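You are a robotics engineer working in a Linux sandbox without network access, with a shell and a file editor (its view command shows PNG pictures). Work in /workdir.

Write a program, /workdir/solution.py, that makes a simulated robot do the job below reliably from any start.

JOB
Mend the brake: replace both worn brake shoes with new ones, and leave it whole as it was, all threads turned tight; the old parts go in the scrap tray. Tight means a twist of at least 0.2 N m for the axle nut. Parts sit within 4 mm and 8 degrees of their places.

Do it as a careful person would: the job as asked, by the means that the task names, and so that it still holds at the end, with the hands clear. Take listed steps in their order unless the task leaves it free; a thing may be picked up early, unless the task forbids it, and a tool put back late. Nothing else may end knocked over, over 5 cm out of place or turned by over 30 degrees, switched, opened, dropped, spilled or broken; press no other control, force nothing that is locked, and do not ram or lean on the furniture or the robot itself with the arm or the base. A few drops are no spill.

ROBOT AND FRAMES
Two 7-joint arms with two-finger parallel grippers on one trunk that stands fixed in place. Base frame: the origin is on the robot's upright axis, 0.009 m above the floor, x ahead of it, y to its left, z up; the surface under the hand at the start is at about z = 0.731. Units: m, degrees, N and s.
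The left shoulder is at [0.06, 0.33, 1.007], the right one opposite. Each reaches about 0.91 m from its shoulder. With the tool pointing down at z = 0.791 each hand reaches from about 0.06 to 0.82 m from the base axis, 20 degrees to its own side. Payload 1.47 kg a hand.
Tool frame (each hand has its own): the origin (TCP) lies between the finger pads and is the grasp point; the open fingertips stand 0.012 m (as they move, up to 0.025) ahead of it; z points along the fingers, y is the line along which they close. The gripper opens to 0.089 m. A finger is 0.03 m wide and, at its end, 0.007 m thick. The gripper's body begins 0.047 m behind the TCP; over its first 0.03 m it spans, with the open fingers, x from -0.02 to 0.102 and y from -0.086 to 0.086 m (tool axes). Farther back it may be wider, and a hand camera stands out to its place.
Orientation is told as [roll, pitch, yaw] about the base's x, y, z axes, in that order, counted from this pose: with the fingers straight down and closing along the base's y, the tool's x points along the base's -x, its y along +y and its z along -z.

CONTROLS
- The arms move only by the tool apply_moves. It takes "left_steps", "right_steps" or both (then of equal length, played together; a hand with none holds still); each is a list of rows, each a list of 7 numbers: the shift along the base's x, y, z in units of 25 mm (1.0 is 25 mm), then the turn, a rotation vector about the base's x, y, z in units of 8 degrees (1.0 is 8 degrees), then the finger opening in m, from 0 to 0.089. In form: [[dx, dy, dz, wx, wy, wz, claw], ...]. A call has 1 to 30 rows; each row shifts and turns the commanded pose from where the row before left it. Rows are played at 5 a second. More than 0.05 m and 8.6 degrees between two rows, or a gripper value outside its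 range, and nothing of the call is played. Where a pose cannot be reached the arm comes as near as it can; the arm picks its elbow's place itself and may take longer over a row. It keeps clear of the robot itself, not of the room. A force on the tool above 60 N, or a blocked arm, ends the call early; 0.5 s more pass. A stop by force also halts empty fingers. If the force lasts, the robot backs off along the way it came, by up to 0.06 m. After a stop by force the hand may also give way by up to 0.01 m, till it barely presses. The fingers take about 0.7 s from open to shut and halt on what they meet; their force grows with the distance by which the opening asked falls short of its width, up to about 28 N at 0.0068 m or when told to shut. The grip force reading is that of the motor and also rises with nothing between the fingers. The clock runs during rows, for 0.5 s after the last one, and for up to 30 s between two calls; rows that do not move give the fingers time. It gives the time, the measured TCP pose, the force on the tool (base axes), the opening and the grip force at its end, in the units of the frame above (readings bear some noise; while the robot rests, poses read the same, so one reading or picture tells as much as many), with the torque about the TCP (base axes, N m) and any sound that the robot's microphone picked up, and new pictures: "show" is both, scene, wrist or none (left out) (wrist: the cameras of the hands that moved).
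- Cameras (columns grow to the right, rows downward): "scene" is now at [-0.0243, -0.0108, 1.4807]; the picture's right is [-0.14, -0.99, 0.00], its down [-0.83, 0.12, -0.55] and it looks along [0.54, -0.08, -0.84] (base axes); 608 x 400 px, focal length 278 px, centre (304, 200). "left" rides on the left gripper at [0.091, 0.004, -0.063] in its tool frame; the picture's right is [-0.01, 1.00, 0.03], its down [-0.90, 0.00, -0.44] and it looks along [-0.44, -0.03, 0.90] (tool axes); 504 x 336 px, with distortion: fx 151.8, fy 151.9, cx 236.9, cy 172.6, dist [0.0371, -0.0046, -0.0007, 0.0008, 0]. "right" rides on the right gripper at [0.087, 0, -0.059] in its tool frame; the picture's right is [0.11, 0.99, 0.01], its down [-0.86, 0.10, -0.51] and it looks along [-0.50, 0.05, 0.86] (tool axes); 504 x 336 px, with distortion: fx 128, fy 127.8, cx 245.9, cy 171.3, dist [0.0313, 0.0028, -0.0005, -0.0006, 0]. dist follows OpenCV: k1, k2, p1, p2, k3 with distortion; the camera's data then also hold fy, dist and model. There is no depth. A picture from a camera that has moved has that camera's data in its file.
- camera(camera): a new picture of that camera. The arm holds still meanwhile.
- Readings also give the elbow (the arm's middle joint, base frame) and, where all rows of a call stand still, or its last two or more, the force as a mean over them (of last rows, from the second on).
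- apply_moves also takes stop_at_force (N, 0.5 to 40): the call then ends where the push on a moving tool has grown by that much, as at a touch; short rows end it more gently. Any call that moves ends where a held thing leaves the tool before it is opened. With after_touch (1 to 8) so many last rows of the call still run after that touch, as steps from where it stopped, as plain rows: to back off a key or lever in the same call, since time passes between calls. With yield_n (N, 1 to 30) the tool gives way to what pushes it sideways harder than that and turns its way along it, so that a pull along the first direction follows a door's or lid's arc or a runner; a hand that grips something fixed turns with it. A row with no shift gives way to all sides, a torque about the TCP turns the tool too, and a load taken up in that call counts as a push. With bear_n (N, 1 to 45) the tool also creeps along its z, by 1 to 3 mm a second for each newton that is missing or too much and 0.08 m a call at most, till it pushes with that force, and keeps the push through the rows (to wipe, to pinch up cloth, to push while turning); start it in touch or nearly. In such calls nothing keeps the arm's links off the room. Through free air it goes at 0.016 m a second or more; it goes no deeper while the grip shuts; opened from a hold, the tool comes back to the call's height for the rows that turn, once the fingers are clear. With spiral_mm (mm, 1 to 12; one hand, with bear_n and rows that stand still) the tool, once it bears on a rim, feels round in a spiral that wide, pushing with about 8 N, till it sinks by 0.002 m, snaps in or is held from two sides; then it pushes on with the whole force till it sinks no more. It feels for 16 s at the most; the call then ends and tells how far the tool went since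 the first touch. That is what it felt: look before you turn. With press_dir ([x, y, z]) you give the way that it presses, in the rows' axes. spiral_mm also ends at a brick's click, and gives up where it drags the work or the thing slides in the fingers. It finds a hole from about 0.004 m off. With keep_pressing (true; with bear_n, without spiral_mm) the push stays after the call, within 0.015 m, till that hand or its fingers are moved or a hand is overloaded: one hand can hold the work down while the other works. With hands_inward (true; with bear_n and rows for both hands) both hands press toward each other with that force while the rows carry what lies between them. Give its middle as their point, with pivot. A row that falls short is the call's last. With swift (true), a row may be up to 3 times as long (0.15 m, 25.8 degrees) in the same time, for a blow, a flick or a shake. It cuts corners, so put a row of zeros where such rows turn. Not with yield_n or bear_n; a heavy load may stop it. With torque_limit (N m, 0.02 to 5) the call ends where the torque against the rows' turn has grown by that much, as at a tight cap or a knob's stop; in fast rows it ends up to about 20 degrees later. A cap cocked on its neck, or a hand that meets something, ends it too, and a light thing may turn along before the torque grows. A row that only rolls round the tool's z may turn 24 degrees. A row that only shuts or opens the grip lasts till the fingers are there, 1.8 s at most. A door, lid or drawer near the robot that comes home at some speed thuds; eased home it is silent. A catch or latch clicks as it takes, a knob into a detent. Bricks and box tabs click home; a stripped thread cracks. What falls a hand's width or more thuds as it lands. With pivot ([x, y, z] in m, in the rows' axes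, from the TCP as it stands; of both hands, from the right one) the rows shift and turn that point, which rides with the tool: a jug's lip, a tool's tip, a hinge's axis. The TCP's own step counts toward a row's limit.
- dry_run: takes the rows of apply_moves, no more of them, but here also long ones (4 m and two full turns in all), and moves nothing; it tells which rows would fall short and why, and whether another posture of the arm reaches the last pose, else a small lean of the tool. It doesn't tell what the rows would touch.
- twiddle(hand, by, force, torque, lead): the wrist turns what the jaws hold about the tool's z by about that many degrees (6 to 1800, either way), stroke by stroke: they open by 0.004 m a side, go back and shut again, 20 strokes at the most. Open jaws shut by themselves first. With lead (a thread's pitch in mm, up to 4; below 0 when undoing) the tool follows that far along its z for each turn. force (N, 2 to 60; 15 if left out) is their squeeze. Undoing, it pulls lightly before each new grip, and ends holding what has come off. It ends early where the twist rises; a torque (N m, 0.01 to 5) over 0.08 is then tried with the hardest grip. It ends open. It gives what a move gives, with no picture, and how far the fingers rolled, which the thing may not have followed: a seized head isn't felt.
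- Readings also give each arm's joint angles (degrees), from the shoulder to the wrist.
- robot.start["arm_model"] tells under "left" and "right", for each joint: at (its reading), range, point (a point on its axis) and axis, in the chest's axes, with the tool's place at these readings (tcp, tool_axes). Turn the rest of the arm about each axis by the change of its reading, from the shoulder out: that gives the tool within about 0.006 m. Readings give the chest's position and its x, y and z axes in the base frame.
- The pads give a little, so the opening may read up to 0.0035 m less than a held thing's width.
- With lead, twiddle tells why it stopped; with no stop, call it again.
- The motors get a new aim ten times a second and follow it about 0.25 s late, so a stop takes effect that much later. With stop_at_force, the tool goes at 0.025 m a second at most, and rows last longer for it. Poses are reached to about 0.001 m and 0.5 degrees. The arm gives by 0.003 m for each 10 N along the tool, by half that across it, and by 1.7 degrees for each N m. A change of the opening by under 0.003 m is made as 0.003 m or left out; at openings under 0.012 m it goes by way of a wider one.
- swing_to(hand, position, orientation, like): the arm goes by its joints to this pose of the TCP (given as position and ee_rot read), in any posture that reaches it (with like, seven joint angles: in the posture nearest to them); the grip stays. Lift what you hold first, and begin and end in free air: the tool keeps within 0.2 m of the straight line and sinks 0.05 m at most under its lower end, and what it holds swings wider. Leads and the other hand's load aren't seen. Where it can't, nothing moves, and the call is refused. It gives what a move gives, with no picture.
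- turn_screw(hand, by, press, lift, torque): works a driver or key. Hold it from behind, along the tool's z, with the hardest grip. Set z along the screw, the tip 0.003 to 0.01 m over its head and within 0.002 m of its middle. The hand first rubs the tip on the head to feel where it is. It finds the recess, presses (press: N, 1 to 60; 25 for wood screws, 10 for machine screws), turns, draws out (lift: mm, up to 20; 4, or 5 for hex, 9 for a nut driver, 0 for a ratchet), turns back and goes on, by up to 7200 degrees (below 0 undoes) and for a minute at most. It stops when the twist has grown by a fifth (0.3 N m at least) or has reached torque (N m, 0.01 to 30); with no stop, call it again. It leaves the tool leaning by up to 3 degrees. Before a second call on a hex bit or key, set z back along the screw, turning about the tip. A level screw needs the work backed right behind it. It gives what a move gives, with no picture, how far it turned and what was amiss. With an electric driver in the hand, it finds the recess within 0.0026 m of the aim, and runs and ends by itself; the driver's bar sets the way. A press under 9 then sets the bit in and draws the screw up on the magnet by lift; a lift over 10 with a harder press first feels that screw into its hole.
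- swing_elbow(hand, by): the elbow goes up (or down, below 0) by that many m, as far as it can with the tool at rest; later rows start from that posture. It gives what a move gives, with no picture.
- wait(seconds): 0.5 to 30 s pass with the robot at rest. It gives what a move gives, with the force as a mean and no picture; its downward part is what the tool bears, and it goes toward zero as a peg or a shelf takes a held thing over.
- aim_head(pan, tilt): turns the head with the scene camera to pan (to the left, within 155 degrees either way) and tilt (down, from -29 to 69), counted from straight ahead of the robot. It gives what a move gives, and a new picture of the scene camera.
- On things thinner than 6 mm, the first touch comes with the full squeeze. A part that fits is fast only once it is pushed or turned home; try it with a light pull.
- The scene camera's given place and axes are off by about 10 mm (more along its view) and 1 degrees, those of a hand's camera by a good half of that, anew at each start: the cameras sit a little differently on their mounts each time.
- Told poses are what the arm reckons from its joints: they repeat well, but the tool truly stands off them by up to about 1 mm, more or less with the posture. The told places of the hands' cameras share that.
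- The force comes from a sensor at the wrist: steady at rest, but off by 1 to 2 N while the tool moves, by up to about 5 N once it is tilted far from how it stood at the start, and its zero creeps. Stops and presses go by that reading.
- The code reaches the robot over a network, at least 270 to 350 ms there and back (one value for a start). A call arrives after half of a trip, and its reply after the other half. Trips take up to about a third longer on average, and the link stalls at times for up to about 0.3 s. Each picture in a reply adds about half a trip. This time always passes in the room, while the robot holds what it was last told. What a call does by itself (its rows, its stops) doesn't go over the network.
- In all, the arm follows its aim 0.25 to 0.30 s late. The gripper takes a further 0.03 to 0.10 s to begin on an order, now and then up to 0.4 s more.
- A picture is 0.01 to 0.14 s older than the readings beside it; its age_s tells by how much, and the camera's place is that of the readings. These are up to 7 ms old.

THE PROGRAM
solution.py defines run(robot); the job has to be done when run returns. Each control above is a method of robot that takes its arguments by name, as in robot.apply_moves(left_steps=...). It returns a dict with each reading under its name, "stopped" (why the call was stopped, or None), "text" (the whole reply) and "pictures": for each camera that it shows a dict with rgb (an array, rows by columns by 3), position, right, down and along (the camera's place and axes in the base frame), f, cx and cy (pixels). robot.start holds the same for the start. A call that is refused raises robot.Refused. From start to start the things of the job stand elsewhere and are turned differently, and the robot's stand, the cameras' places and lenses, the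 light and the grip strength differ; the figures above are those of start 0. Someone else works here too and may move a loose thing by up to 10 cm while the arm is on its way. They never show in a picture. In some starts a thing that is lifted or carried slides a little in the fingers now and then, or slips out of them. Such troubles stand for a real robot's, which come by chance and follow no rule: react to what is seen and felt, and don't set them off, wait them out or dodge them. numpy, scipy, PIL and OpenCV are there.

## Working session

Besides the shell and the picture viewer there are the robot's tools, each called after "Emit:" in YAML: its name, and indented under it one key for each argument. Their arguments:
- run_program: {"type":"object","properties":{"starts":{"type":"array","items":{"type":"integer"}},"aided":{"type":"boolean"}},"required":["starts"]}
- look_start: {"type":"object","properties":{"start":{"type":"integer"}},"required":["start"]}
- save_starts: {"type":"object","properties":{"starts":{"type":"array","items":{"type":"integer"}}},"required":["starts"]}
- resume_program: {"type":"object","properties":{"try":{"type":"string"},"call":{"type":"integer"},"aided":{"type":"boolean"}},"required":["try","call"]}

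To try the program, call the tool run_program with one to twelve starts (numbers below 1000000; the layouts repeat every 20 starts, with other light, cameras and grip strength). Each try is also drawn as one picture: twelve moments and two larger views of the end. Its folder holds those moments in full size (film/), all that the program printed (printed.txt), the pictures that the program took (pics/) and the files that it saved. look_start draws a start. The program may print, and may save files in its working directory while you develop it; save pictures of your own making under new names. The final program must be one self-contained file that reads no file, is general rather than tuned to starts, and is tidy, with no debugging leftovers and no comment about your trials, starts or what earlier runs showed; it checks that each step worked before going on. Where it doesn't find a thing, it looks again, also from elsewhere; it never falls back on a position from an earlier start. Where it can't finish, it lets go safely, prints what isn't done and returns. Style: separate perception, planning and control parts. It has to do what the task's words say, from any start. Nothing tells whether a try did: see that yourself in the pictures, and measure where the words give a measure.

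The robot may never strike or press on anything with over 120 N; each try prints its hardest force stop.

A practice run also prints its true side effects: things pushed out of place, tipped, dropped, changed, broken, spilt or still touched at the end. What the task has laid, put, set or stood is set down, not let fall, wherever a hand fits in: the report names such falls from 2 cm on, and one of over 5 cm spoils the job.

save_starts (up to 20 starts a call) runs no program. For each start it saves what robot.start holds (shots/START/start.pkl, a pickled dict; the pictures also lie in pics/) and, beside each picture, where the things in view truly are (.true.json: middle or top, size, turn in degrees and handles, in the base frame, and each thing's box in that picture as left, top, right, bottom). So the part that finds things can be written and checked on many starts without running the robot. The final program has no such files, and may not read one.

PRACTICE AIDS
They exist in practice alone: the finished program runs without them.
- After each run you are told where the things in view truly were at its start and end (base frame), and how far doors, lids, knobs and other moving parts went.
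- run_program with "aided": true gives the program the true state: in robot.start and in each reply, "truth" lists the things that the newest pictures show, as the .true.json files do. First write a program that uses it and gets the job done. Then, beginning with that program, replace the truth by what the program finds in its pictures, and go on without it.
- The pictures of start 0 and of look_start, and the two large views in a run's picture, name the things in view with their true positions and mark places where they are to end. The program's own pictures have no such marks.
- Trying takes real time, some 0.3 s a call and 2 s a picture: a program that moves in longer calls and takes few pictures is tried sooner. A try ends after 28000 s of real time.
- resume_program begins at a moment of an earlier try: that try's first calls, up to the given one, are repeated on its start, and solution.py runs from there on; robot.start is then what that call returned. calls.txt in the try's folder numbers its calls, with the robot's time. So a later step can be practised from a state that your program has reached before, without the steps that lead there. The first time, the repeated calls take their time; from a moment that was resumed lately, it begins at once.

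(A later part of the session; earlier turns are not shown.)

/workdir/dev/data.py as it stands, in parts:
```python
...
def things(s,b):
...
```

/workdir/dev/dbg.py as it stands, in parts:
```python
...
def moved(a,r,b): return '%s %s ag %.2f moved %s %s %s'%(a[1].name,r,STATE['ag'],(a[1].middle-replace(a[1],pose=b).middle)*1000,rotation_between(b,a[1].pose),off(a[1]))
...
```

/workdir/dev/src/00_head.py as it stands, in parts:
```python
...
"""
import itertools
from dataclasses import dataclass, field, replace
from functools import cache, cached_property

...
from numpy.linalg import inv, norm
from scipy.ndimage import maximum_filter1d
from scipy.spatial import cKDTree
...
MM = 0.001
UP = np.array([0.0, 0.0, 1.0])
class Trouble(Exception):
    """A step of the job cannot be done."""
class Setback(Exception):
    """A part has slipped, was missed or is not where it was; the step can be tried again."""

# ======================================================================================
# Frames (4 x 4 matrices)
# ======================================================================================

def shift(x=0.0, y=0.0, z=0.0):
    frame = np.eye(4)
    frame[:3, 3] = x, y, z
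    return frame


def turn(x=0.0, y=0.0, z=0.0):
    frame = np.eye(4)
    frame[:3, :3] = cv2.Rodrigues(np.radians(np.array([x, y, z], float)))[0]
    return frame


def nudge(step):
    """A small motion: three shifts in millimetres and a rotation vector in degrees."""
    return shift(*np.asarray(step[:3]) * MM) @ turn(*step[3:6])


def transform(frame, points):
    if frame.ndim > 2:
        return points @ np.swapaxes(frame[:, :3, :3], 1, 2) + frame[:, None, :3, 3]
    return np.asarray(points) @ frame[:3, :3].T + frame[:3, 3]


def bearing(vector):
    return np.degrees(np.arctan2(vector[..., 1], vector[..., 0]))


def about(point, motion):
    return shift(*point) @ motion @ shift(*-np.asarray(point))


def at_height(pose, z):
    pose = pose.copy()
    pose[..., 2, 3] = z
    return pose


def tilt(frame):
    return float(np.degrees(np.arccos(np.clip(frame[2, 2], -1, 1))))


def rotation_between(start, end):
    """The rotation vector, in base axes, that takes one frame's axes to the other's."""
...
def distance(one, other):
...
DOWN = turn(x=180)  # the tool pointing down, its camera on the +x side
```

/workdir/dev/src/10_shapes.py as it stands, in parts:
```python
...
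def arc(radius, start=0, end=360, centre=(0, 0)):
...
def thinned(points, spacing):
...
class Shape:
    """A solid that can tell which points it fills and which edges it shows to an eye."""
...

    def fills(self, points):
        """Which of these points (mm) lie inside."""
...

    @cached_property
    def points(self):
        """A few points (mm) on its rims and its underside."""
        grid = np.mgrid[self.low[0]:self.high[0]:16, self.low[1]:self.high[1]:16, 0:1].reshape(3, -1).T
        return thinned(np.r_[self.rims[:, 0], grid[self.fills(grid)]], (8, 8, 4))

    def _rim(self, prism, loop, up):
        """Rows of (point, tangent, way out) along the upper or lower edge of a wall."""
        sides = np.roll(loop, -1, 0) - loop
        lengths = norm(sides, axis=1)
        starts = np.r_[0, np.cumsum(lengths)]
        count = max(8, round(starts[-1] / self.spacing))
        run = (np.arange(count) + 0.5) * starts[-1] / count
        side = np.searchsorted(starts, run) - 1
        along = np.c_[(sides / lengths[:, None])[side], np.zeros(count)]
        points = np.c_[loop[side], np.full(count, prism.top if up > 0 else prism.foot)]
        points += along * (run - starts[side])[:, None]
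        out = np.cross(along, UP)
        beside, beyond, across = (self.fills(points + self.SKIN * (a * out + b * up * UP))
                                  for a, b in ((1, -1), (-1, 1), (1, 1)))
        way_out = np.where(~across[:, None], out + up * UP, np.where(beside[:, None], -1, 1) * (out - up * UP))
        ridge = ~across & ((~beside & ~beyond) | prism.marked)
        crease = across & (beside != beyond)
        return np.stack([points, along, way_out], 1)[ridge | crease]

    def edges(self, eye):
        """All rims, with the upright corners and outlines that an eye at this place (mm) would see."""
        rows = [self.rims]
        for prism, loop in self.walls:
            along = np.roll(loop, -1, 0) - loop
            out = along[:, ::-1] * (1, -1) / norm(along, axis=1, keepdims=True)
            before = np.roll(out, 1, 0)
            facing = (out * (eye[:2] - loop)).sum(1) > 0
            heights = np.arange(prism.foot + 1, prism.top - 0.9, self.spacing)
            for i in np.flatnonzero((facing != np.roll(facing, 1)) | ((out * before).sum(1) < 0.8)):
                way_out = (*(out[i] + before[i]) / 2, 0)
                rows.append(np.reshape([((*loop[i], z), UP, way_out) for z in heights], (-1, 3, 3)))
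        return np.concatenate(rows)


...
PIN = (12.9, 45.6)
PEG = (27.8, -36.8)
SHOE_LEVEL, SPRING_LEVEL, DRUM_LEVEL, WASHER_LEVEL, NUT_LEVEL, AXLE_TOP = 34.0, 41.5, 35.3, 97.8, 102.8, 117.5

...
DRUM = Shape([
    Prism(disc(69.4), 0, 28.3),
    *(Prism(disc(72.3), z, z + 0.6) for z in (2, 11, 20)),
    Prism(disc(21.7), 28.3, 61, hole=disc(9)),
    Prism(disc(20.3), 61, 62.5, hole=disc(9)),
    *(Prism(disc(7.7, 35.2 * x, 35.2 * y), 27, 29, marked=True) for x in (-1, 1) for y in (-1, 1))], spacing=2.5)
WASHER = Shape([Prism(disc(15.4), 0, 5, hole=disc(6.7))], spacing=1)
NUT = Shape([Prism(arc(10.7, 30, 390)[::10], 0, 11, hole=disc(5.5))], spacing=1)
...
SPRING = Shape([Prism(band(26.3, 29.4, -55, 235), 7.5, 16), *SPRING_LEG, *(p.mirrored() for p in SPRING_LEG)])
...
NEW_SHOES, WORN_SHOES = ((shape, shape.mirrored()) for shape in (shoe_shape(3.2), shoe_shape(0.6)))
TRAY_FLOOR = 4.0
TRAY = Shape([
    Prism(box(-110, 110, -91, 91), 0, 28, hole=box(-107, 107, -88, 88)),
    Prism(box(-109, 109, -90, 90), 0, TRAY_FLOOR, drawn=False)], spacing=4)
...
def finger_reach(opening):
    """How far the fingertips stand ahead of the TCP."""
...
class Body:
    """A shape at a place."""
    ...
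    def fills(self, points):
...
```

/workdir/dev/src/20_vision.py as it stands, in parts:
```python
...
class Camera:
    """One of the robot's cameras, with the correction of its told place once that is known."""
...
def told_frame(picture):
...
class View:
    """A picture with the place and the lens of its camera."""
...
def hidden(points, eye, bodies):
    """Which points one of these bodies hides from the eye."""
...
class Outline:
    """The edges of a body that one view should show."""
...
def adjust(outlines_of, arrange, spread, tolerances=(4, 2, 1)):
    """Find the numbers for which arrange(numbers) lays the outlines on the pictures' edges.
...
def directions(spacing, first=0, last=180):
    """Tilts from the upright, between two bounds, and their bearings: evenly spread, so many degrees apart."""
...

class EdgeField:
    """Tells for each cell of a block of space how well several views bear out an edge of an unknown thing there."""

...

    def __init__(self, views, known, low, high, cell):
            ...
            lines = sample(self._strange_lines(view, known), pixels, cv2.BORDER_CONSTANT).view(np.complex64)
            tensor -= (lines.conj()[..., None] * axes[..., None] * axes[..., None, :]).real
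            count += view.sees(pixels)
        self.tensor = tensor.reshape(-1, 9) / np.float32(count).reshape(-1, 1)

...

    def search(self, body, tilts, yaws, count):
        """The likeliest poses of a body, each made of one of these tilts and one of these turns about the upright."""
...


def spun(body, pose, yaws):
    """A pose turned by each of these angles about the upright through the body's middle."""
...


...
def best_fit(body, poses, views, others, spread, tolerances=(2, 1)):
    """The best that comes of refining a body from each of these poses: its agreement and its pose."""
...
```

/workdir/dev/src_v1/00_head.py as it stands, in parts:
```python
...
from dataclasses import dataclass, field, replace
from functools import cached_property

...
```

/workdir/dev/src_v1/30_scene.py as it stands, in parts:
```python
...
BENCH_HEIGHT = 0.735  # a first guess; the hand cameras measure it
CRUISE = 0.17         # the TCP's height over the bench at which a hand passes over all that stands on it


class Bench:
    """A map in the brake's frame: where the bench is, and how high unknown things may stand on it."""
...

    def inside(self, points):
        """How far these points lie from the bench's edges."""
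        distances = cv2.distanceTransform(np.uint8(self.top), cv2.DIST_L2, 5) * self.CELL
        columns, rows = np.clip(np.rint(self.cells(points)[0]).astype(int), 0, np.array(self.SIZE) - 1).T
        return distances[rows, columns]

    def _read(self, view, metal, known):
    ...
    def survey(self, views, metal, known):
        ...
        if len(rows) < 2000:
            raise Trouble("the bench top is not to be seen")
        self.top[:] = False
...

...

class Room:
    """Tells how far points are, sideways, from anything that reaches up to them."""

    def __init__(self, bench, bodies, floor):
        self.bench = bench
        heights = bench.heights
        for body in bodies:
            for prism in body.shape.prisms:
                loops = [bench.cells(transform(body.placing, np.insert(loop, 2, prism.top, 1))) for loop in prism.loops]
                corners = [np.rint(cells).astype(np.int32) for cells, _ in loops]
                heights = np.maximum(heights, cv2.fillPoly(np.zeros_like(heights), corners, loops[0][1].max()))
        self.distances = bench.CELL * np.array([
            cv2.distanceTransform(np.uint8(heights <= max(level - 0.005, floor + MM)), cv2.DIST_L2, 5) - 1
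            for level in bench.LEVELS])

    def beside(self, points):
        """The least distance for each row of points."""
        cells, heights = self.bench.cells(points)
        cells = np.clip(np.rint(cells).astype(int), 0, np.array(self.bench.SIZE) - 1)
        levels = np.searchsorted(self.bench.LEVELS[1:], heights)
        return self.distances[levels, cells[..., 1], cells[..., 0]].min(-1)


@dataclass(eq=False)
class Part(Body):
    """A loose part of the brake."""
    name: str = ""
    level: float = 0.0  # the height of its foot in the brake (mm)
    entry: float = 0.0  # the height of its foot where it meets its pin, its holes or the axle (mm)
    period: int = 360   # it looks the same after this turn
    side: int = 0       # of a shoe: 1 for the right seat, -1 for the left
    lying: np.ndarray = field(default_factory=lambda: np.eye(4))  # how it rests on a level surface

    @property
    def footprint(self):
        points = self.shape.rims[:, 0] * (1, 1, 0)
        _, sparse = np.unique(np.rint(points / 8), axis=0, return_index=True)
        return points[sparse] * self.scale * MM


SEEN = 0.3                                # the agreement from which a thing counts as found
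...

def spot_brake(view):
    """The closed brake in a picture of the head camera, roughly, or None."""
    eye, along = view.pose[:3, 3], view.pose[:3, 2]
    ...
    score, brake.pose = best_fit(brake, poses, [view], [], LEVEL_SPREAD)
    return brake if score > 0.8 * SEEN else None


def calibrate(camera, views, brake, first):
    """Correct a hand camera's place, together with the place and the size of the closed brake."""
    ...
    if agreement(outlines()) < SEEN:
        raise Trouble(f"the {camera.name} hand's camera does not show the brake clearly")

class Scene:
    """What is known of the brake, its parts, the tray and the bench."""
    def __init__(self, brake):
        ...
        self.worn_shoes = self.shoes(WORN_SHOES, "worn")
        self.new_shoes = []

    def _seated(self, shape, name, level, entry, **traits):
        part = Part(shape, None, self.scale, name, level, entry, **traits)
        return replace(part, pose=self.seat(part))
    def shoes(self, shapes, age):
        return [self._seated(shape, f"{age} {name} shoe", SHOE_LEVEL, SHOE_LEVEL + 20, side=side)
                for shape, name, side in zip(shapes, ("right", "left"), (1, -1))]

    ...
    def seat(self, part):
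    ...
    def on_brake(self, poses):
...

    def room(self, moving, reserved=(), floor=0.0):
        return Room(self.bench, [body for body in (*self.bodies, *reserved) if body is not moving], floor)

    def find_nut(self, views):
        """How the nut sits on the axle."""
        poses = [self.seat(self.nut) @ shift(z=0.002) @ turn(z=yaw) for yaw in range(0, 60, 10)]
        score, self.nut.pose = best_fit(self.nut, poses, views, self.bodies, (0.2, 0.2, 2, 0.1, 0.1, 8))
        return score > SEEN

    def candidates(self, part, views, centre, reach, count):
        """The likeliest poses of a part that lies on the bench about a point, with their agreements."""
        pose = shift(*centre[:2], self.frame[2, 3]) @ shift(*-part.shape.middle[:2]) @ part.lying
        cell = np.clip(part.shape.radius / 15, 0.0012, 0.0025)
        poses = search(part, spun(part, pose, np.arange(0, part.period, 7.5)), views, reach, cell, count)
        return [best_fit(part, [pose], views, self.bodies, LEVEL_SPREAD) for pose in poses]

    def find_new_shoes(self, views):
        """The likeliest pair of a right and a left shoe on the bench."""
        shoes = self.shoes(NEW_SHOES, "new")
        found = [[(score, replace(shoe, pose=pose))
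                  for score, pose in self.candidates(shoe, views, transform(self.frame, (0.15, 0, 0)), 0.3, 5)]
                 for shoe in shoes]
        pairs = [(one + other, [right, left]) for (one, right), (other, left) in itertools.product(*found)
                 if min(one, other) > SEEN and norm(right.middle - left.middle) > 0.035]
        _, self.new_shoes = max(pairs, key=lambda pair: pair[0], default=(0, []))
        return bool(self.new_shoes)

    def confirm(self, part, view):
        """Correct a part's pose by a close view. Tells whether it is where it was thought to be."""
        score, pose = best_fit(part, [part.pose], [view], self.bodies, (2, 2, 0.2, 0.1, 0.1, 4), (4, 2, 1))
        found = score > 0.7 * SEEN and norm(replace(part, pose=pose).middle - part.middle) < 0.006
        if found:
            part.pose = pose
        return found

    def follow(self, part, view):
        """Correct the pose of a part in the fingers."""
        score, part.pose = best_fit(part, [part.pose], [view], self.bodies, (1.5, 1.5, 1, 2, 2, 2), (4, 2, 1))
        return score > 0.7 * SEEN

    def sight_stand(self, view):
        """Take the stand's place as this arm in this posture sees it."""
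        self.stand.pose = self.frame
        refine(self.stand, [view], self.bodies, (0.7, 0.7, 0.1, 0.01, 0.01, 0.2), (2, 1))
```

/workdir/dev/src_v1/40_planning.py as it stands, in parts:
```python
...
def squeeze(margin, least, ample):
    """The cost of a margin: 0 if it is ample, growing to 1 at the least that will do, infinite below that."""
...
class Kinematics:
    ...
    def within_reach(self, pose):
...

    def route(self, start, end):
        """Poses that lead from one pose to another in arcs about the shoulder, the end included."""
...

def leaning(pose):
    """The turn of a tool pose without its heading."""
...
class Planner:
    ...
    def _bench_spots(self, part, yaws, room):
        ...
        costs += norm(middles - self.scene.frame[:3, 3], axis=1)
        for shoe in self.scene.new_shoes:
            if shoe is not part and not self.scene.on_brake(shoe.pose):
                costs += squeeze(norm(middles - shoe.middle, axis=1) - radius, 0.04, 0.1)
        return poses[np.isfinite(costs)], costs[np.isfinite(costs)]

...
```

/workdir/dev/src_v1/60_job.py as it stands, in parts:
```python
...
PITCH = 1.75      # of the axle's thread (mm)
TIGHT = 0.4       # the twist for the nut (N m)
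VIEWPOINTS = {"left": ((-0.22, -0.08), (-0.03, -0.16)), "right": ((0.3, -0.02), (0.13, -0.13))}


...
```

```bash
cd /workdir/dev && python - <<'EOF'
from sub import sub
p='/workdir/dev/src/20_vision.py'; s=open(p).read()
a=s.index('    def search(self, body, tilts, yaws, count):'); b=s.index('def spun(')
s=s[:a]+'''    @cached_property
    def marks(self):
        """The cells along the clearest edges, and the edges' directions there."""
        cells = np.argpartition(norm(self.tensor, axis=1), -40000)[-40000:]
        support = self.tensor[cells] @ squared(self.WAYS).T
        strength = np.zeros(self.size)
        strength.flat[cells] = support.max(1)
        crest = strength * (strength > 0.8 * maximum_filter(strength, 3))
        clearest = np.argsort(crest.flat[cells])[-2000:]
        return cells[clearest], self.WAYS[support[clearest].argmax(1)]

    def _place(self, body, edges):
        """The best shift of a body that stands about the origin: its score, and the shifted pose."""
        marks, ways = self.marks
        steps = np.rint(transform(body.placing, edges[:, 0]) / self.cell).astype(int)
        offsets, tangents = steps @ (self.size[1] * self.size[2], self.size[2], 1), edges[:, 1] @ body.pose[:3, :3].T
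        edge, mark = np.nonzero(abs(np.float32(tangents[::2]) @ ways.T) > 0.92)
        cells, votes = np.unique((marks[mark] - offsets[::2][edge]) % len(self.tensor), return_counts=True)
        votes *= cells % self.size[2] + steps[:, 2].min() >= 0
        cells = np.r_[0, cells[np.argsort(votes)[-25:]]]
        support = self.tensor[(cells[:, None] + offsets) % len(self.tensor)]
        scores = support.reshape(len(cells), -1) @ squared(tangents).ravel() / len(edges)
        middle = self.low + self.cell * np.array(np.unravel_index(cells[scores.argmax()], self.size))
        return scores.max(), shift(*middle) @ body.pose

    def search(self, body, tilts, yaws):
        """A pose of a body for each of these tilts with each of these turns about the upright, the likeliest first."""
        found = []
        for tilt in tilts:
            trial = Body(body.shape, tilt @ shift(*-body.shape.middle * body.scale), body.scale)
            edges = body.shape.edges(transform(inv(trial.placing), UP))
            edges = edges[~hidden(transform(trial.placing, edges[:, 0] + Shape.SKIN * edges[:, 2]), UP, [trial])]
            edges = edges[::len(edges) // 90 + 1]
            found += [self._place(replace(trial, pose=turn(z=yaw) @ trial.pose), edges) for yaw in yaws]
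        return [pose for _, pose in sorted(found, key=lambda entry: -entry[0])]


'''+s[b:]
s=s.replace('''class EdgeField:''','''def squared(vectors):
    """The products of each vector's components with one another."""
    return (vectors[..., :, None] * vectors[..., None, :]).reshape(-1, 9)


class EdgeField:''')
s=s.replace('''            tensor -= (lines.conj()[..., None] * axes[..., None] * axes[..., None, :]).real
''','''            tensor -= (lines.conj().reshape(-1, 1) * squared(axes)).real
''').replace("tensor.reshape(-1, 9) / np","tensor / np")
open(p,'w').write(s)
sub('00_head.py',"import maximum_filter1d","import maximum_filter",
'''def tilt(frame):
    return float(np.degrees(np.arccos(np.clip(frame[2, 2], -1, 1))))


''','')

p='/workdir/dev/src/30_scene.py'; s=open(p).read()
a=s.index('class Room:'); b=s.index('def spot_brake(')
s=s[:a]+'''class Room:
    """The free space over the bench. Its methods take rows of points and answer for each row."""

    LEVELS = np.arange(1, 200) * MM

    def __init__(self, bench, bodies):
        self.bench, self.heights = bench, bench.heights.copy()
        for body in bodies:
            cells, heights = bench.under(transform(body.placing, body.shape.faces))
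            np.maximum.at(self.heights, cells, heights)

    @cached_property
    def _distances(self):
        return np.array([np.uint8(cv2.distanceTransform(np.uint8(self.heights <= level), cv2.DIST_L2, 5).clip(0, 60) * 4)
                         for level in self.LEVELS])

    def beside(self, points):
        """How far points are, sideways, from anything that reaches higher than they are."""
        cells, heights = self.bench.under(points)
        levels = np.searchsorted(self.LEVELS[:-1], heights + MM)
        return (self._distances[(levels, *cells)].min(-1) / 4 - 0.5) * Bench.CELL

    def above(self, points, berth):
        """How far points are over all that lies under them or within a berth of that."""
        cells, heights = self.bench.under(points)
        size = 2 * round(berth / Bench.CELL) + 1
        return (heights - cv2.dilate(self.heights, cv2.getStructuringElement(cv2.MORPH_ELLIPSE, (size, size)))[cells]).min(-1)


@dataclass(eq=False)
class Part(Body):
    """A loose part of the brake."""
    name: str = ""
    level: float = 0.0  # the height of its foot in the brake (mm)
    entry: float = 0.0  # the height of its foot where it meets its pin, its holes or the axle (mm)
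    period: int = 360   # it looks the same after this turn
    lying: np.ndarray = field(default_factory=lambda: np.eye(4))  # how it rests on a level surface

    @property
    def side(self):
        """Of a shoe: 1 for the right seat, -1 for the left."""
        return int(np.sign(round(self.shape.middle[0], 2)))

    @property
    def radius(self):
        return self.shape.radius * self.scale

    @property
    def footprint(self):
        return thinned(self.shape.points * (1, 1, 0), 8) * self.scale * MM

    @property
    def turnover(self):
        """The motion that lays it on its other face."""
        return about((0, 0, self.shape.middle[2] * self.scale), turn(y=180))

    @property
    def flat(self):
        return abs(self.pose[2, 2]) > 0.99

    def distinct(self, poses, count):
        """The first poses that differ clearly from those before them."""
        marks = self.shape.middle + self.shape.radius * np.array([UP, (self.period == 360, 0, 0), (0, 0, 0)])
        places, chosen = transform(np.array(poses), marks).reshape(len(poses), -1), []
        for index, place in enumerate(places):
            if len(chosen) < count and (norm(places[chosen] - place, axis=1) > 0.004 + 0.4 * self.radius).all():
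                chosen.append(index)
        return [poses[index] for index in chosen]


# What a part whose faces need not be told apart is once it has been turned over.
OTHER_FACE = {NUT: NUT, WASHER: WASHER, **dict(zip(WORN_SHOES, WORN_SHOES[::-1]))}

SEEN = 0.3                               # the agreement from which a thing counts as found
STILL_THERE = 0.21                       # the same for a thing that is known to have lain there
LEVEL_SPREAD = (3, 3, 0.2, 0.1, 0.1, 5)  # how a thing that lies flat may be off


'''+s[b:]
s=s.replace('''SHOE_LEVEL + 20, side=side)
                for shape, name, side in zip(shapes, ("right", "left"), (1, -1))]''','''SHOE_LEVEL + 20)
                for shape, name in zip(shapes, ("right", "left"))]''')
s=s.replace('''    def room(self, moving, reserved=(), floor=0.0):
        return Room(self.bench, [body for body in (*self.bodies, *reserved) if body is not moving], floor)
''','''    def in_tray(self, part):
        place = transform(inv(self.tray.placing), part.points)
        return (abs(place[:, :2]) < TRAY.high[:2]).all() and place[:, 2].min() < TRAY_FLOOR + 4

    def others(self, part):
        return [body for body in self.bodies if body is not part]

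    def room(self, moving, reserved=()):
        return Room(self.bench, [*self.others(moving), *reserved])
''')
a=s.index('    def confirm(self, part, view):'); b=s.index('    def sight_stand(')
s=s[:a]+'''    def confirm(self, part, view):
        """Correct a part's pose by a close view. Tells whether it is where it was thought to be."""
        spread = (2, 2, 0.2, 0.1, 0.1, 4) if part.flat else (1, 1, 1, 1, 1, 1)
        score, pose = best_fit(part, [part.pose], [view], self.bodies, spread, (4, 2, 1))
        found = score > STILL_THERE and norm(replace(part, pose=pose).middle - part.middle) < 0.006
        if found:
            part.pose = pose
        return found

    def missing(self, view):
        """The parts off the brake that a view should show and does not."""
        return [part for part in self.parts
                if not self.on_brake(part.pose) and norm(part.middle[:2] - view.pose[:2, 3]) < 0.3
                and len(Outline(view, part, self.bodies).points) > len(part.shape.rims) / 4
                and best_fit(part, [part.pose], [view], self.bodies, LEVEL_SPREAD)[0] < STILL_THERE]

    def follow(self, part, view):
        """Correct the pose of a part in the fingers, where it may have slid or tipped."""
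        score, pose = best_fit(part, [part.pose], [view], self.bodies, (1.5, 1.5, 1, 2, 2, 2), (4, 2, 1))
        tips = view.tool @ shift(z=finger_reach(view.opening))
        slid = [tips @ shift(z=slide) @ turn(*tipping) @ inv(tips) @ part.pose
                for slide in (0.002, 0.006) for tipping in [(0, 0), *arc(9)[::15]]]
        other_score, other_pose = best_fit(part, slid, [view], self.bodies, (1.5, 1.5, 1.5, 3, 3, 2), (3, 1.5))
        part.pose = other_pose if other_score > 1.25 * score else pose
        return max(score, other_score) > STILL_THERE

    def locate(self, part, views, centre):
        """Look for a part that may lie in any attitude about a point. Tells whether it was found."""
        reach = SEARCH_REACH + part.radius
        low, high = (np.r_[centre[:2] + way * reach, self.frame[2, 3] + z] for way, z in ((-1, -0.004), (1, 0.135)))
        edges = EdgeField(views, self.others(part), low, high, 0.0025 if part.radius < 0.02 else 0.003)
        spacing = 12 if part.radius > 0.02 else 18
        fits = [(0, None)]
        for leans in ([(0, 0), (180, 0)], directions(spacing, spacing, 180 - spacing)):
            tilts = [turn(y=lean) @ turn(z=heading) @ part.lying for lean, heading in leans if heading < part.period]
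            for pose in part.distinct(edges.search(part, tilts, range(0, 360, spacing * 2 // 3)), 10):
                score, pose = best_fit(part, [pose], views, self.bodies, (3, 3, 3, 6, 6, 6), (3, 1.5))
                fits.append((score * self._likelihood(replace(part, pose=pose), self.others(part)), pose))
        score, pose = max(fits, key=lambda fit: fit[0])
        if score > 0.8 * SEEN:
            part.pose = pose
            self._settle(part, views)
        return score > 0.8 * SEEN

    def _likelihood(self, part, others):
        """1 if a part can lie like this; less if it floats or reaches into other things."""
        points, depth = part.points, 0.003
        cells, heights = self.bench.under(points)
        unknown = cv2.erode(self.bench.heights, np.ones((7, 7)))[cells]
        buried = np.any([heights < unknown - depth, ~self.bench.top[cells], *(body.fills(points) for body in others)], 0)
        under = points[:, None] + np.array([(x, y, z) for x, y in [(0, 0), *arc(4)[::15]] for z in (-2, -4, -6)]) * MM
        borne = (heights < self.bench.heights[cells] + 2 * depth).any() or any(body.fills(under).any() for body in others)
        return np.interp(buried.mean(), (0.15, 0.5), (1, 0.3)) * (1 if borne else 0.5)

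    def _settle(self, part, views):
        """Take a part that has been found nearly flat on a level surface to lie just so."""
        if part.pose[2, 2] < 0 and part.shape in OTHER_FACE:
            part.pose, part.shape = part.pose @ part.turnover, OTHER_FACE[part.shape]
        levels = [self.frame[2, 3]] + [transform(body.placing, (0, 0, prism.top))[2] for body in self.others(part)
                                       if norm((body.middle - part.middle)[:2]) < body.shape.radius
                                       for prism in body.shape.prisms]
        level = min(levels, key=lambda level: abs(level - part.pose[2, 3] + part.lying[2, 3]))
        flat = replace(part, pose=shift(z=level) @ turn(z=bearing(part.pose[:3, 0])) @ part.lying)
        flat.pose = shift(*(part.middle - flat.middle)[:2]) @ flat.pose
        if norm(flat.points - part.points, axis=1).max() < 0.005:
            _, part.pose = best_fit(part, [flat.pose], views, self.bodies, LEVEL_SPREAD)

'''+s[b:]
s=s.replace('''CRUISE = 0.17         # the TCP's height over the bench at which a hand passes over all that stands on it
''','''CRUISE = 0.17         # the TCP's height over the bench at which a hand passes over all that stands on it
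SEARCH_REACH = 0.12   # how far round a point a hand that turns over it sees well
''')
s=s.replace('''        distances = cv2.distanceTransform(np.uint8(self.top), cv2.DIST_L2, 5) * self.CELL
        columns, rows = np.clip(np.rint(self.cells(points)[0]).astype(int), 0, np.array(self.SIZE) - 1).T
        return distances[rows, columns]
''','''        return cv2.distanceTransform(np.uint8(self.top), cv2.DIST_L2, 5)[self.under(points)[0]] * self.CELL
''').replace('''    def inside(self, points):''','''    def under(self, points):
        """The same as an index into the map."""
        cells, heights = self.cells(points)
        cells = np.clip(np.rint(cells).astype(int), 0, np.array(self.SIZE) - 1)
        return (cells[..., 1], cells[..., 0]), heights

    def inside(self, points):''')
open(p,'w').write(s)
sub('10_shapes.py','''    @cached_property
    def points(self):
        """A few points (mm) on its rims and its underside."""
        grid = np.mgrid[self.low[0]:self.high[0]:16, self.low[1]:self.high[1]:16, 0:1].reshape(3, -1).T
        return thinned(np.r_[self.rims[:, 0], grid[self.fills(grid)]], (8, 8, 4))
''','''    @cached_property
    def faces(self):
        """Close-set points (mm) on the feet and the tops of its prisms."""
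        return np.concatenate([
            np.insert(self.low[:2] + np.argwhere(self.cover[::6, ::6] >> bit & 1) * 6 * self.CELL, 2, z, 1)
            for bit, prism in enumerate(self.prisms) for z in (prism.foot, prism.top)])

    @cached_property
    def points(self):
        """A few points (mm) on its rims and its foot."""
        return np.r_[thinned(self.rims[:, 0], (8, 8, 4)), thinned(self.faces[self.faces[:, 2] == 0], 16)]
''')
EOF
cat v7.py
```

```text
# dry planning of the whole job on the surveyed layouts
from data import *
import types
ims=[]
def fake_arms(s):
    st=pickle.load(open(f'/workdir/shots/{s}/start.pkl','rb'))
    return [types.SimpleNamespace(side=k,kinematics=Kinematics(st,k),load=None,resting=False) for k in ('left','right')]
for s in range(int(sys.argv[1]),20,2):
    vs,b=calibrated(s); t=time.time(); S=Scene(b); M=[v for v in vs if v.tag=='map']
    ok=S.find_nut(vs[3:7]); n=tr(vs,'axle nut')[0]
    S.tray=S.bench.find_tray(vs[1]); S.find_new_shoes(M); S.bench.survey(vs[1:],[b],S.bodies)
    print(s,'nut',ok,(S.nut.middle-n['centre'])*1000,'%.1f'%((bearing(S.nut.pose[:3,0])-n['yaw']+30)%60-30),[round(gap(a.pose,c.pose)*1000) for a,c in zip(S.new_shoes,things(s,b))],'%.1fs'%(time.time()-t))
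    P=Planner(S,fake_arms(s)); im=draw_bench(S.bench,vs[0],str(s))[::-1].copy(); out=[]; t=time.time()
    def do(part,m):
        out.append('%s:%s%.1f%s'%(part.name[:6],m.arm.side[0],m.cost,'*'*m.stopover)); part.pose=m.goal
        if not S.on_brake(m.goal):
            for c in S.bench.cells(transform(m.goal,part.footprint))[0]: cv2.circle(im,tuple(map(int,c)),1,(0,255,0) if not m.stopover else (255,0,255),-1)
    try:
        for p in S.parts[:4]: do(p,P.parking(p))
        for p in S.worn_shoes: do(p,P.scrapping(p))
        for p in S.new_shoes+S.parts[3::-1]:
            for i in range(3):
                m=P.fitting(p); do(p,m)
                if not m.stopover: break
            if p.side: out.append('shut:'+P.shutting(p)[0].side[0]); p.pose=S.seat(p)
    except Trouble as e: out.append(str(e))
    print('   ',*out,'%.1fs'%(time.time()-t)); ims.append(im[::-1])
sheet(ims,2,f'/tmp/m{sys.argv[1]}.png')
```

```bash
cd /workdir/dev && python - <<'EOF'
from sub import sub
sub('10_shapes.py',"34.0, 41.5, 35.3, 97.8, 102.8, 117.5","34.0, 41.5, 34.9, 97.4, 102.4, 117.5")
p='/workdir/dev/src/40_planning.py'; s=open(p).read()
a=s.index('    def route(self, start, end):'); b=s.index('def leaning(')
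s=s[:a]+'''    def route(self, start, end, count, bulge=0.0):
        """So many poses from one pose to another on an arc about the shoulder, which may bulge outward."""
        ends = [(self.outward(pose), self.radius(pose), pose[2, 3], self.roll(pose), share)
                for share, pose in enumerate((start, end))]
        lean = rotation_between(leaning(start), leaning(end))
        return np.array([shift(*self.shoulder[:2]) @ turn(z=outward) @ shift(radius + bulge * np.sin(np.pi * share), 0, z)
                         @ turn(z=roll) @ turn(*lean * share) @ leaning(start)
                         for outward, radius, z, roll, share in np.linspace(*ends, count)])


'''+s[b:]
a=s.index('@dataclass\nclass Grip:')
s=s[:a]+'''@dataclass
class Grip:
    tool: np.ndarray  # the tool's pose in the part's frame
    width: float
    opening: float
    cost: float = 0.0
    fitting: bool = True     # the part can be put on the brake in this grip
    cant: np.ndarray = None  # how the part is tilted when it is let go, if it cannot be laid flat in this grip

    @cached_property
    def hand(self):
        """Points on the underside of the open fingers, the camera and the wrist, in the part's frame."""
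        half, tips = self.opening / 2 / MM, finger_reach(self.width) / MM
        tiers = [(15, 1, tips), (15, 7, tips), (15, 13, tips - 9), (18, 28, tips - 28), (18, 42, tips - 44)]
        fingers = [(x, side * (half + out), z) for wide, out, z in tiers for x in (-wide, 0, wide) for side in (-1, 1)]
        camera = [(x, y, -42) for x in range(-20, 111, 26) for y in range(-40, 41, 20)]
        wrist = [(x, y, z) for x, y in arc(55)[::10] for z in (-90, -170)]
        return transform(self.tool, MM * np.array(fingers + camera + wrist))


def pinch(part, place, heading, width, play, lean=0, **remarks):
    """A grip from above, with the fingertips' lowest edge or corner at a place (mm) of the part's drawing."""
    width *= part.scale * MM
    corner = shift(-0.005) @ turn(y=-lean) @ shift(0.015) if lean else np.eye(4)
    tips = shift(*np.array(place) * part.scale * MM) @ turn(z=heading) @ corner
    return Grip(tips @ shift(z=finger_reach(width)) @ DOWN, width, width + play * MM, **remarks)


def edgewise(part, radius, height, angles, width, inward=True):
    """Grips by the faces, for a part that stands on edge: the fingertips reach to a radius (mm) of its drawing."""
    width, result = width * part.scale * MM, []
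    for angle, roll in itertools.product(angles, (90, 270)):
        tips = turn(z=angle) @ shift(*np.array([radius, 0, height]) * part.scale * MM) @ turn(z=0 if inward else 180)
        cant = about(part.shape.middle, turn(*tips[:3, 1] * -42))
        cant[2, 3] -= transform(cant, part.shape.points * part.scale * MM)[:, 2].min()
        tool = tips @ turn(y=90) @ turn(z=roll) @ shift(z=finger_reach(width)) @ DOWN
        result.append(Grip(tool, width, width + 0.016, 1.0, False, inv(part.lying) @ cant))
    return result


def grips(part):
    """The ways to take a part."""
    if part.shape is NUT:
        return ([pinch(part, (0, 0, 2), heading, 19, play, cost=cost)
                 for heading in range(30, 360, 60) for play, cost in ((20, 0), (8, 1))]
                + edgewise(part, 1, 5.5, range(0, 360, 30), 11))
    if part.shape is WASHER:
        return ([pinch(part, (0, 0, 0.5), heading, 31.8, 9) for heading in range(0, 360, 30)]
                + edgewise(part, 5, 2.5, range(0, 360, 30), 5))
    if part.shape is DRUM:
        return [pinch(part, (0, 0, 36), heading, 43.4, 20) for heading in range(0, 360, 30)]
    if part.shape is SPRING:
        return ([pinch(part, (0, 0, 8.7), heading + skew, 58.8, 12, cost=abs(skew) / 20, fitting=not skew)
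                 for heading in (90, 270) for skew in (0, -25, 25)]
                + edgewise(part, 19, 11.7, range(0, 181, 30), 8.5))
    radius, width, play = (56.7, 7, 10) if part.shape in WORN_SHOES else (58, 8.5, 14)
    return ([pinch(part, transform(turn(z=part.side * angle), (part.side * radius, 0, 15.7)),
                   90 + part.side * angle + reverse, width, play, lean,
                   cost=(angle / 40) ** 2 + lean / 100, fitting=abs(angle) <= 12 and not (reverse or lean))
             for angle in range(-48, 37, 12) for reverse in (0, 180) for lean in (0, 35)]
            + [grip for reach, thickness, inward in ((48, 24, True), (49, 5.5, False))
               for grip in edgewise(part, reach, 12, 90 - part.side * np.arange(50, 141, 15), thickness, inward)])


@dataclass
class Move:
    cost: float
    arm: "Arm" = None
    grip: Grip = None
    goal: np.ndarray = None
    stopover: bool = False  # the part is only set down here, to be taken anew


class Planner:
    """Chooses the arm, the grip, the place and the way for each move of a part."""

    SWUNG_OUT = 17  # a shoe goes on its pin turned outward, so that the hand clears the axle
    BERTH = 0.015   # what is carried keeps this far from all else

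    def __init__(self, scene, arms):
        self.scene, self.arms = scene, arms
        self._grips = {}

    def grips(self, part):
        if (part, part.shape) not in self._grips:
            self._grips[part, part.shape] = grips(part)
        return self._grips[part, part.shape]

    def nearest_arm(self, pose):
        return min(self.arms, key=lambda arm: abs(arm.kinematics.radius(pose) - 0.42) + arm.resting / 20)

    def strain(self, arm, tools):
        return (arm.kinematics.strain(tools) + arm.kinematics.strain(at_height(tools, self.scene.cruise))
                + squeeze(-tools[..., 2, 2], 0.5, 0.95))

    def _effort(self, arm, grip, poses, room):
        effort = self.strain(arm, poses @ grip.tool)
        reached = np.isfinite(effort)
        crowding = squeeze(room.beside(transform(poses[reached], grip.hand)), 0.001, 0.02)
        effort[reached] += crowding * np.where(self.scene.on_brake(poses[reached]), 0.5, 2)
        return effort

    def _best(self, part, goals, costs, room, allowed=lambda grip: True):
        """The cheapest move of a part to one of these goals; its cost is infinite if there is none."""
        options = [Move(0, arm, arm.hold) for arm in self.arms if arm.load is part] or [
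            Move(grip.cost + self._effort(arm, grip, part.pose[None], room)[0], arm, grip)
            for arm in self.arms for grip in filter(allowed, self.grips(part))]
        best = Move(np.inf)
        for option in sorted(options, key=lambda option: option.cost):
            hopeful = option.cost + costs < best.cost
            if hopeful.any():
                canted = option.grip.cant is not None
                ends = goals[hopeful] @ option.grip.cant if canted else goals[hopeful]
                total = option.cost + costs[hopeful] + self._effort(option.arm, option.grip, ends, room)
                if total.min() < best.cost:
                    best = replace(option, cost=total.min(), goal=ends[total.argmin()], stopover=canted)
        return best

    @staticmethod
    def _spots(part, surface, extent, turns, room):
        """Free places for a part on a level surface, with their costs."""
        lying = shift(*-part.shape.middle[:2] * part.scale) @ part.lying
        yaws = bearing((inv(surface) @ part.pose)[:3, 0]) + np.arange(turns) * 360 / turns
        places = np.array([surface @ shift(x, y) for x in np.arange(*extent[:2], 0.01)
                           for y in np.arange(*extent[2:], 0.01)])
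        poses = np.concatenate([places @ turn(z=yaw) @ lying for yaw in yaws])
        costs = squeeze(room.beside(transform(poses, part.footprint)), 0.006, 0.04)
        return poses[np.isfinite(costs)], costs[np.isfinite(costs)]

    def _bench_spots(self, part, room):
        turns = 12 if part.period == 360 or not part.flat else 1
        poses, costs = self._spots(part, self.scene.frame, (-0.32, 0.35, -0.25, 0.06), turns, room)
        middles = transform(poses, part.shape.middle[None] * part.scale)[:, 0]
        costs += 2 * squeeze(self.scene.bench.inside(middles), 0.035, part.radius + 0.05)
        costs += norm(middles - self.scene.frame[:3, 3], axis=1)
        for shoe in self.scene.new_shoes:
            if shoe is not part and not self.scene.on_brake(shoe.pose):
                costs += squeeze(norm(middles - shoe.middle, axis=1) - part.radius, 0.04, 0.1)
        return poses[np.isfinite(costs)], costs[np.isfinite(costs)]

    def _toward(self, part, goals, costs, allowed):
        """A move to one of these goals or, if that is much easier, to a place from which there is one."""
        room = self.scene.room(part)
        move = self._best(part, goals, costs, room, allowed)
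        if move.cost > costs.min(initial=np.inf) + 1.3:
            spots, spot_costs = self._bench_spots(part, room)
            onward = np.full(len(spots), np.inf)
            ends = [Move(grip.cost + (costs + self._effort(arm, grip, goals, room)).min(), arm, grip)
                    for arm in self.arms for grip in self.grips(part) if grip.fitting]
            for end in sorted(ends, key=lambda end: end.cost)[:6]:
                onward = np.minimum(onward, end.cost + self._effort(end.arm, end.grip, spots, room))
            stopover = replace(self._best(part, spots, spot_costs + onward + 0.8, room), stopover=True)
            move = min(move, stopover, key=lambda move: move.cost)
        return self._checked(part, move)

    @staticmethod
    def _checked(part, move):
        if not np.isfinite(move.cost):
            raise Trouble(f"no hand has the reach and the room to move the {part.name}")
        return move

    def parking(self, part):
        """A move to a free place on the bench that leaves the best place for the drum free."""
        drum, reserved = self.scene.drum, []
        if part is not drum and self.scene.on_brake(drum.pose):
            reserved = [replace(drum, pose=self.parking(drum).goal)]
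        room = self.scene.room(part, reserved)
        poses, costs = self._bench_spots(part, room)
        turned = 1 - poses[:, :3, 0] @ part.pose[:3, 0]
        return self._checked(part, self._best(part, poses, costs + turned * part.flat, room))

    def scrapping(self, part):
        floor = self.scene.tray.pose @ shift(z=TRAY_FLOOR * MM)
        poses, costs = self._spots(part, floor, (-0.06, 0.061, -0.04, 0.041), 24, self.scene.room(part))
        lengthwise = abs(poses[:, :3, 1] @ floor[:3, 0])
        along = transform(inv(floor) @ poses, part.shape.middle[None])[:, 0, 0]
        costs += 2 * lengthwise + squeeze(abs(along), 0, 0.05) * 4
        return self._toward(part, poses, costs, lambda grip: grip.cant is None)

    def landing(self, part):
        """The pose in which a part is put on the brake."""
        pin = np.array([part.side * PIN[0], PIN[1], 0]) * part.scale * MM
        return self.scene.seat(part) @ about(pin, turn(z=part.side * self.SWUNG_OUT))

    def fitting(self, part):
        yaws = [0] if part.shape is DRUM else range(0, 360, part.period)
        goals = np.array([self.landing(part) @ turn(z=yaw) for yaw in yaws])
        return self._toward(part, goals, np.zeros(len(goals)), lambda grip: grip.fitting)

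    def way(self, arm, end):
        """Poses that take a hand and its load to over a pose, clear of all things and no higher than that takes."""
        room, load = self.scene.room(arm.load), arm.load
        points = transform(inv(arm.hold.tool), np.r_[arm.hold.hand, load.shape.points * load.scale * MM])
        roll = abs(arm.kinematics.roll(end) - arm.kinematics.roll(arm.aim))
        ways = []
        for bulge in (0, 0.04, -0.04, 0.08, -0.08):
            count = int((distance(arm.aim, end) + abs(bulge)) / 0.008 + roll / 8) + 2
            poses = arm.kinematics.route(arm.aim, end, count, bulge)
            heights = poses[:, 2, 3] + self.BERTH - room.above(transform(poses, points), self.BERTH)
            poses = at_height(poses, maximum_filter(heights, 3))
            brink = self.scene.bench.inside(poses[:, :3, 3]) < 0.05
            costs = (heights - self.scene.frame[2, 3]) * 10 + np.minimum(arm.kinematics.strain(poses), 20) + 5 * brink
            ways.append((costs.sum(), poses))
        return min(ways, key=lambda way: way[0])[1]

    def sounding(self, arm):
        """A pose in which the fingertips, at the opening that is returned with it, touch a free place of the bench."""
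        nut, room = self.scene.nut, self.scene.room(None)
        poses, costs = self._bench_spots(nut, room)
        trials = [pinch(nut, (0, 0, 0), heading, 19, 0) for heading in range(0, 360, 90)]
        totals = np.array([costs + self._effort(arm, grip, poses, room) for grip in trials])
        grip, spot = np.unravel_index(totals.argmin(), totals.shape)
        if not np.isfinite(totals.min()):
            raise Trouble(f"the {arm.side} hand reaches no free place of the bench")
        return poses[spot] @ trials[grip].tool, trials[grip].opening

    def lookouts(self, part):
        """Points to look round for a part: where it was last, then all over the bench, the nearest first."""
        last = np.minimum(transform(inv(self.scene.frame), part.middle), (np.inf, 0.08, 0))
        grid = [(x, y, 0) for x in np.arange(-0.3, 0.4, 0.17) for y in (-0.13, 0.06)]
        return transform(self.scene.frame, [last, *sorted(grid, key=lambda point: norm(point - last))])

    def shutting(self, shoe):
        """The arm, and the tool's poses before and after, that push a swung-out shoe against the cam."""
        options = []
        for arm, heading, lean in itertools.product(self.arms, (90, 270), (0, 20, -20)):
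            way = np.array([pose @ pinch(shoe, (shoe.side * radius, 0, 6), heading, 0, 0).tool
                            for pose, radius in ((self.landing(shoe), 84), (self.scene.seat(shoe), 64))])
            way = way @ about((0, 0, finger_reach(0)), turn(y=lean))
            cost = self.strain(arm, way).sum() + abs(lean) / 20 + (heading == 270) / 2 + arm.resting / 4
            options.append((cost, arm, way))
        cost, arm, way = min(options, key=lambda option: option[0])
        if not np.isfinite(cost):
            raise Trouble(f"no hand reaches round the {shoe.name}")
        return arm, *way


'''
open(p,'w').write(s)
sub('30_scene.py',"return (self._distances[(levels, *cells)].min(-1) / 4 - 0.5) * Bench.CELL",
"return ((self._distances[(levels, *cells)] * (heights > -0.008)).min(-1) / 4 - 0.5) * Bench.CELL",
'''        """How far points are over all that lies under them or within a berth of that."""
        cells, heights = self.bench.under(points)
        size = 2 * round(berth / Bench.CELL) + 1
        return (heights - cv2.dilate(self.heights, cv2.getStructuringElement(cv2.MORPH_ELLIPSE, (size, size)))[cells]).min(-1)
''','''        """How far points are over all that lies under them or within a berth of that, small strays allowed for."""
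        cells, heights = self.bench.under(points)
        round_about = cv2.getStructuringElement(cv2.MORPH_ELLIPSE, (2 * round(berth / Bench.CELL) + 1,) * 2)
        return (heights - cv2.dilate(np.maximum(self.heights, 0.01), round_about)[cells]).min(-1)
''')
sub('00_head.py',"import cache, cached_property","import cached_property")

open('/workdir/dev/src/50_control.py','w').write('''# ======================================================================================
# Control: one arm with its gripper and camera
# ======================================================================================

WIDE = 0.089


class Arm:
    ROW_SHIFT, ROW_TURN, ROWS = 0.025, 8.0, 30

    def __init__(self, robot, side):
        self.robot, self.side = robot, side
        self.kinematics = Kinematics(robot.start, side)
        self.load, self.hold = None, None  # the part in the fingers, and the grip on it
        self.trim = np.eye(4)              # from heights as its camera sees them to heights as it feels them
        self.resting = False
        self._read(robot.start)
        self.aim, self.claw = self.pose, min(self.opening, WIDE)
        self.camera = Camera(side, inv(self.pose) @ told_frame(robot.start["pictures"][side]))

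    def _read(self, reply):
        angles = Rotation.from_euler("xyz", reply[f"{self.side}_ee_rot"], degrees=True)
        self.pose = shift(*reply[f"{self.side}_position"]) @ turn(*angles.as_rotvec(degrees=True)) @ turn(y=180)
        self.opening = reply[f"{self.side}_gripper_width"]
        self.stop = reply.get("stopped") or ""
        if self.stop:
            self.aim = self.pose
        if self.load:
            self.load.pose = self.pose @ inv(self.hold.tool)
            if "left the tool" in self.stop or self.opening < self.hold.width - 0.004:
                part, self.load = self.load, None
                raise Setback(f"the {part.name} slipped out of the fingers")

    @property
    def arrived(self):
        return not self.stop and distance(self.pose, self.aim) < 0.006 and norm(rotation_between(self.pose, self.aim)) < 3

    def _play(self, rows, **options):
        self._read(self.robot.apply_moves(**{f"{self.side}_steps": rows}, **options))

    def look(self):
        return View(self.robot.camera(camera=self.side)["pictures"][self.side], self.camera, self.opening)

    def grip(self, opening):
        self.claw = float(min(opening, WIDE))
        self._play([[0.0] * 6 + [self.claw]] * 2)

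    def move(self, *targets, step=0.03, touch=None):
        """Go from pose to pose in straight lines, with touch only till that force is felt. Tells if nothing stopped it."""
        rows = []
        for target in targets:
            way, twist = target[:3, 3] - self.aim[:3, 3], rotation_between(self.aim, target)
            count = int(max(norm(way) / step, norm(twist) / self.ROW_TURN)) + 1
            rows += [[*(np.r_[way / self.ROW_SHIFT, twist / self.ROW_TURN] / count).tolist(), self.claw]] * count
            self.aim = target
        for done in range(0, len(rows), self.ROWS):
            self._play(rows[done:done + self.ROWS], **({"stop_at_force": touch} if touch else {}))
            if self.stop:
                return False
        return True

    def feel(self, target, touch, step=0.005):
        """Go toward a pose till something is met twice at the same place. Tells how far the pose still is."""
        met = None
        for _ in range(12):
            if self.move(target, step=step, touch=touch) or met is not None and distance(met, self.pose) < 0.0015:
                break
            met = self.pose
        return distance(self.aim, target)

    def swing(self, target):
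        """Go to a pose by the joints, into the upright posture; in a straight line if the robot finds no such way."""
        angles = Rotation.from_matrix((target @ turn(y=180))[:3, :3]).as_euler("xyz", degrees=True)
        self.resting = False
        try:
            reply = self.robot.swing_to(hand=self.side, position=target[:3, 3].tolist(), orientation=angles.tolist(),
                                        like=self.kinematics.posture(target).tolist())
        except self.robot.Refused:
            self.move(*self.kinematics.route(self.aim, target, 8)[1:])
        else:
            self.aim = target
            self._read(reply)
        if not self.arrived:
            raise Setback(f"the {self.side} arm did not get where it was sent")

    def rise(self, z):
        if self.aim[2, 3] < z - MM:
            self.move(at_height(self.aim, z))

    def travel(self, target, clear):
        """Go to a pose, or to the place over it at the clear height, without sinking below that."""
        self.rise(clear)
        stages = int(abs(self.kinematics.radius(target) - self.kinematics.radius(self.aim)) / 0.15) + 2
        for pose in self.kinematics.route(self.aim, at_height(target, max(clear, target[2, 3])), stages)[1:]:
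            self.swing(pose)

    def retire(self, clear):
        if not self.resting:
            self.travel(self.kinematics.rest(), clear)
            self.resting = True

    def take(self, part, grip):
        self.hold = grip
        self.grip(0)
        if abs(self.opening - grip.width) > 0.0035:
            raise Setback(f"the fingers did not close on the {part.name}")
        self.load, self.hold = part, replace(grip, width=self.opening)

    def release(self):
        """Open the fingers a little and draw them back."""
        self.load = None
        self.grip(min(self.hold.opening, self.hold.width + 0.011))
        self.move(self.aim @ shift(z=-0.03), step=0.01)

    def twiddle(self, **options):
        """Turn what is between the fingers stroke by stroke. Tells why that stopped, if it did."""
        self._read(self.robot.twiddle(hand=self.side, **options))
        self.aim, self.claw = self.pose, self.opening
        return self.stop


''')

open('/workdir/dev/src/60_job.py','w').write('''# ======================================================================================
# The job
# ======================================================================================

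PITCH = 1.75  # of the axle's thread (mm)
TIGHT = 0.4   # the twist for the nut (N m)

# Places in the brake's frame over which the hands look down on the bench.
VIEWPOINTS = {"left": ((-0.22, -0.08), (-0.03, -0.16)), "right": ((0.3, -0.02), (0.13, -0.13))}
FURTHER_VIEWPOINTS = (((-0.2, 0.02), (0.2, -0.05)), ((-0.3, -0.04), (0.1, 0.02)), ((-0.12, -0.12), (0.28, -0.14)))


class Job:
    ATTEMPTS = 10

    def __init__(self, robot):
        self.robot = robot
        self.arms = [Arm(robot, side) for side in ("left", "right")]
        self.scene = self.planner = None
        self.cruise = BENCH_HEIGHT + CRUISE + 0.01

    def steps(self):
        return [
            ("find the brake, the new shoes and the scrap tray", self.survey),
            ("take off the nut", lambda: self.park(self.scene.nut)),
            ("take off the washer", lambda: self.park(self.scene.washer)),
            ("take off the drum", lambda: self.park(self.scene.drum)),
            ("take off the spring", lambda: self.park(self.scene.spring)),
            ("scrap the left shoe", lambda: self.scrap(self.scene.worn_shoes[1])),
            ("scrap the right shoe", lambda: self.scrap(self.scene.worn_shoes[0])),
            ("fit the right shoe", lambda: self.fit_shoe(self.scene.new_shoes[0])),
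            ("fit the left shoe", lambda: self.fit_shoe(self.scene.new_shoes[1])),
            ("fit the spring", lambda: self.fit(self.scene.spring)),
            ("fit the drum", lambda: self.fit(self.scene.drum)),
            ("fit the washer", lambda: self.fit(self.scene.washer)),
            ("fit and tighten the nut", lambda: self.fit(self.scene.nut)),
            ("see that both worn shoes lie in the tray", self.check_tray)]

    # ---- Looking

    def send(self, arm, target):
        """Bring an arm to a pose, or over it, with the other arm out of the way."""
        for other in self.arms:
            if other is not arm:
                other.retire(self.cruise)
        arm.travel(target, self.cruise)

    def look_from(self, arm, pose, opening):
        self.send(arm, pose)
        if abs(arm.claw - opening) > MM / 10:
            arm.grip(opening)
        return arm.look()

    def look_down(self, arm, place):
        return self.look_from(arm, looking_down(arm, place @ shift(z=0.3)), WIDE)

    def look_round(self, arm, centre, openings):
        """Views from a hand that turns over a point, one for each opening of its fingers."""
        over = shift(*centre[:2], self.cruise)
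        headings = arm.kinematics.outward(over) + np.linspace(-140, 140, len(openings))
        return [self.look_from(arm, arm.kinematics.within_reach(over @ turn(z=heading) @ DOWN), opening)
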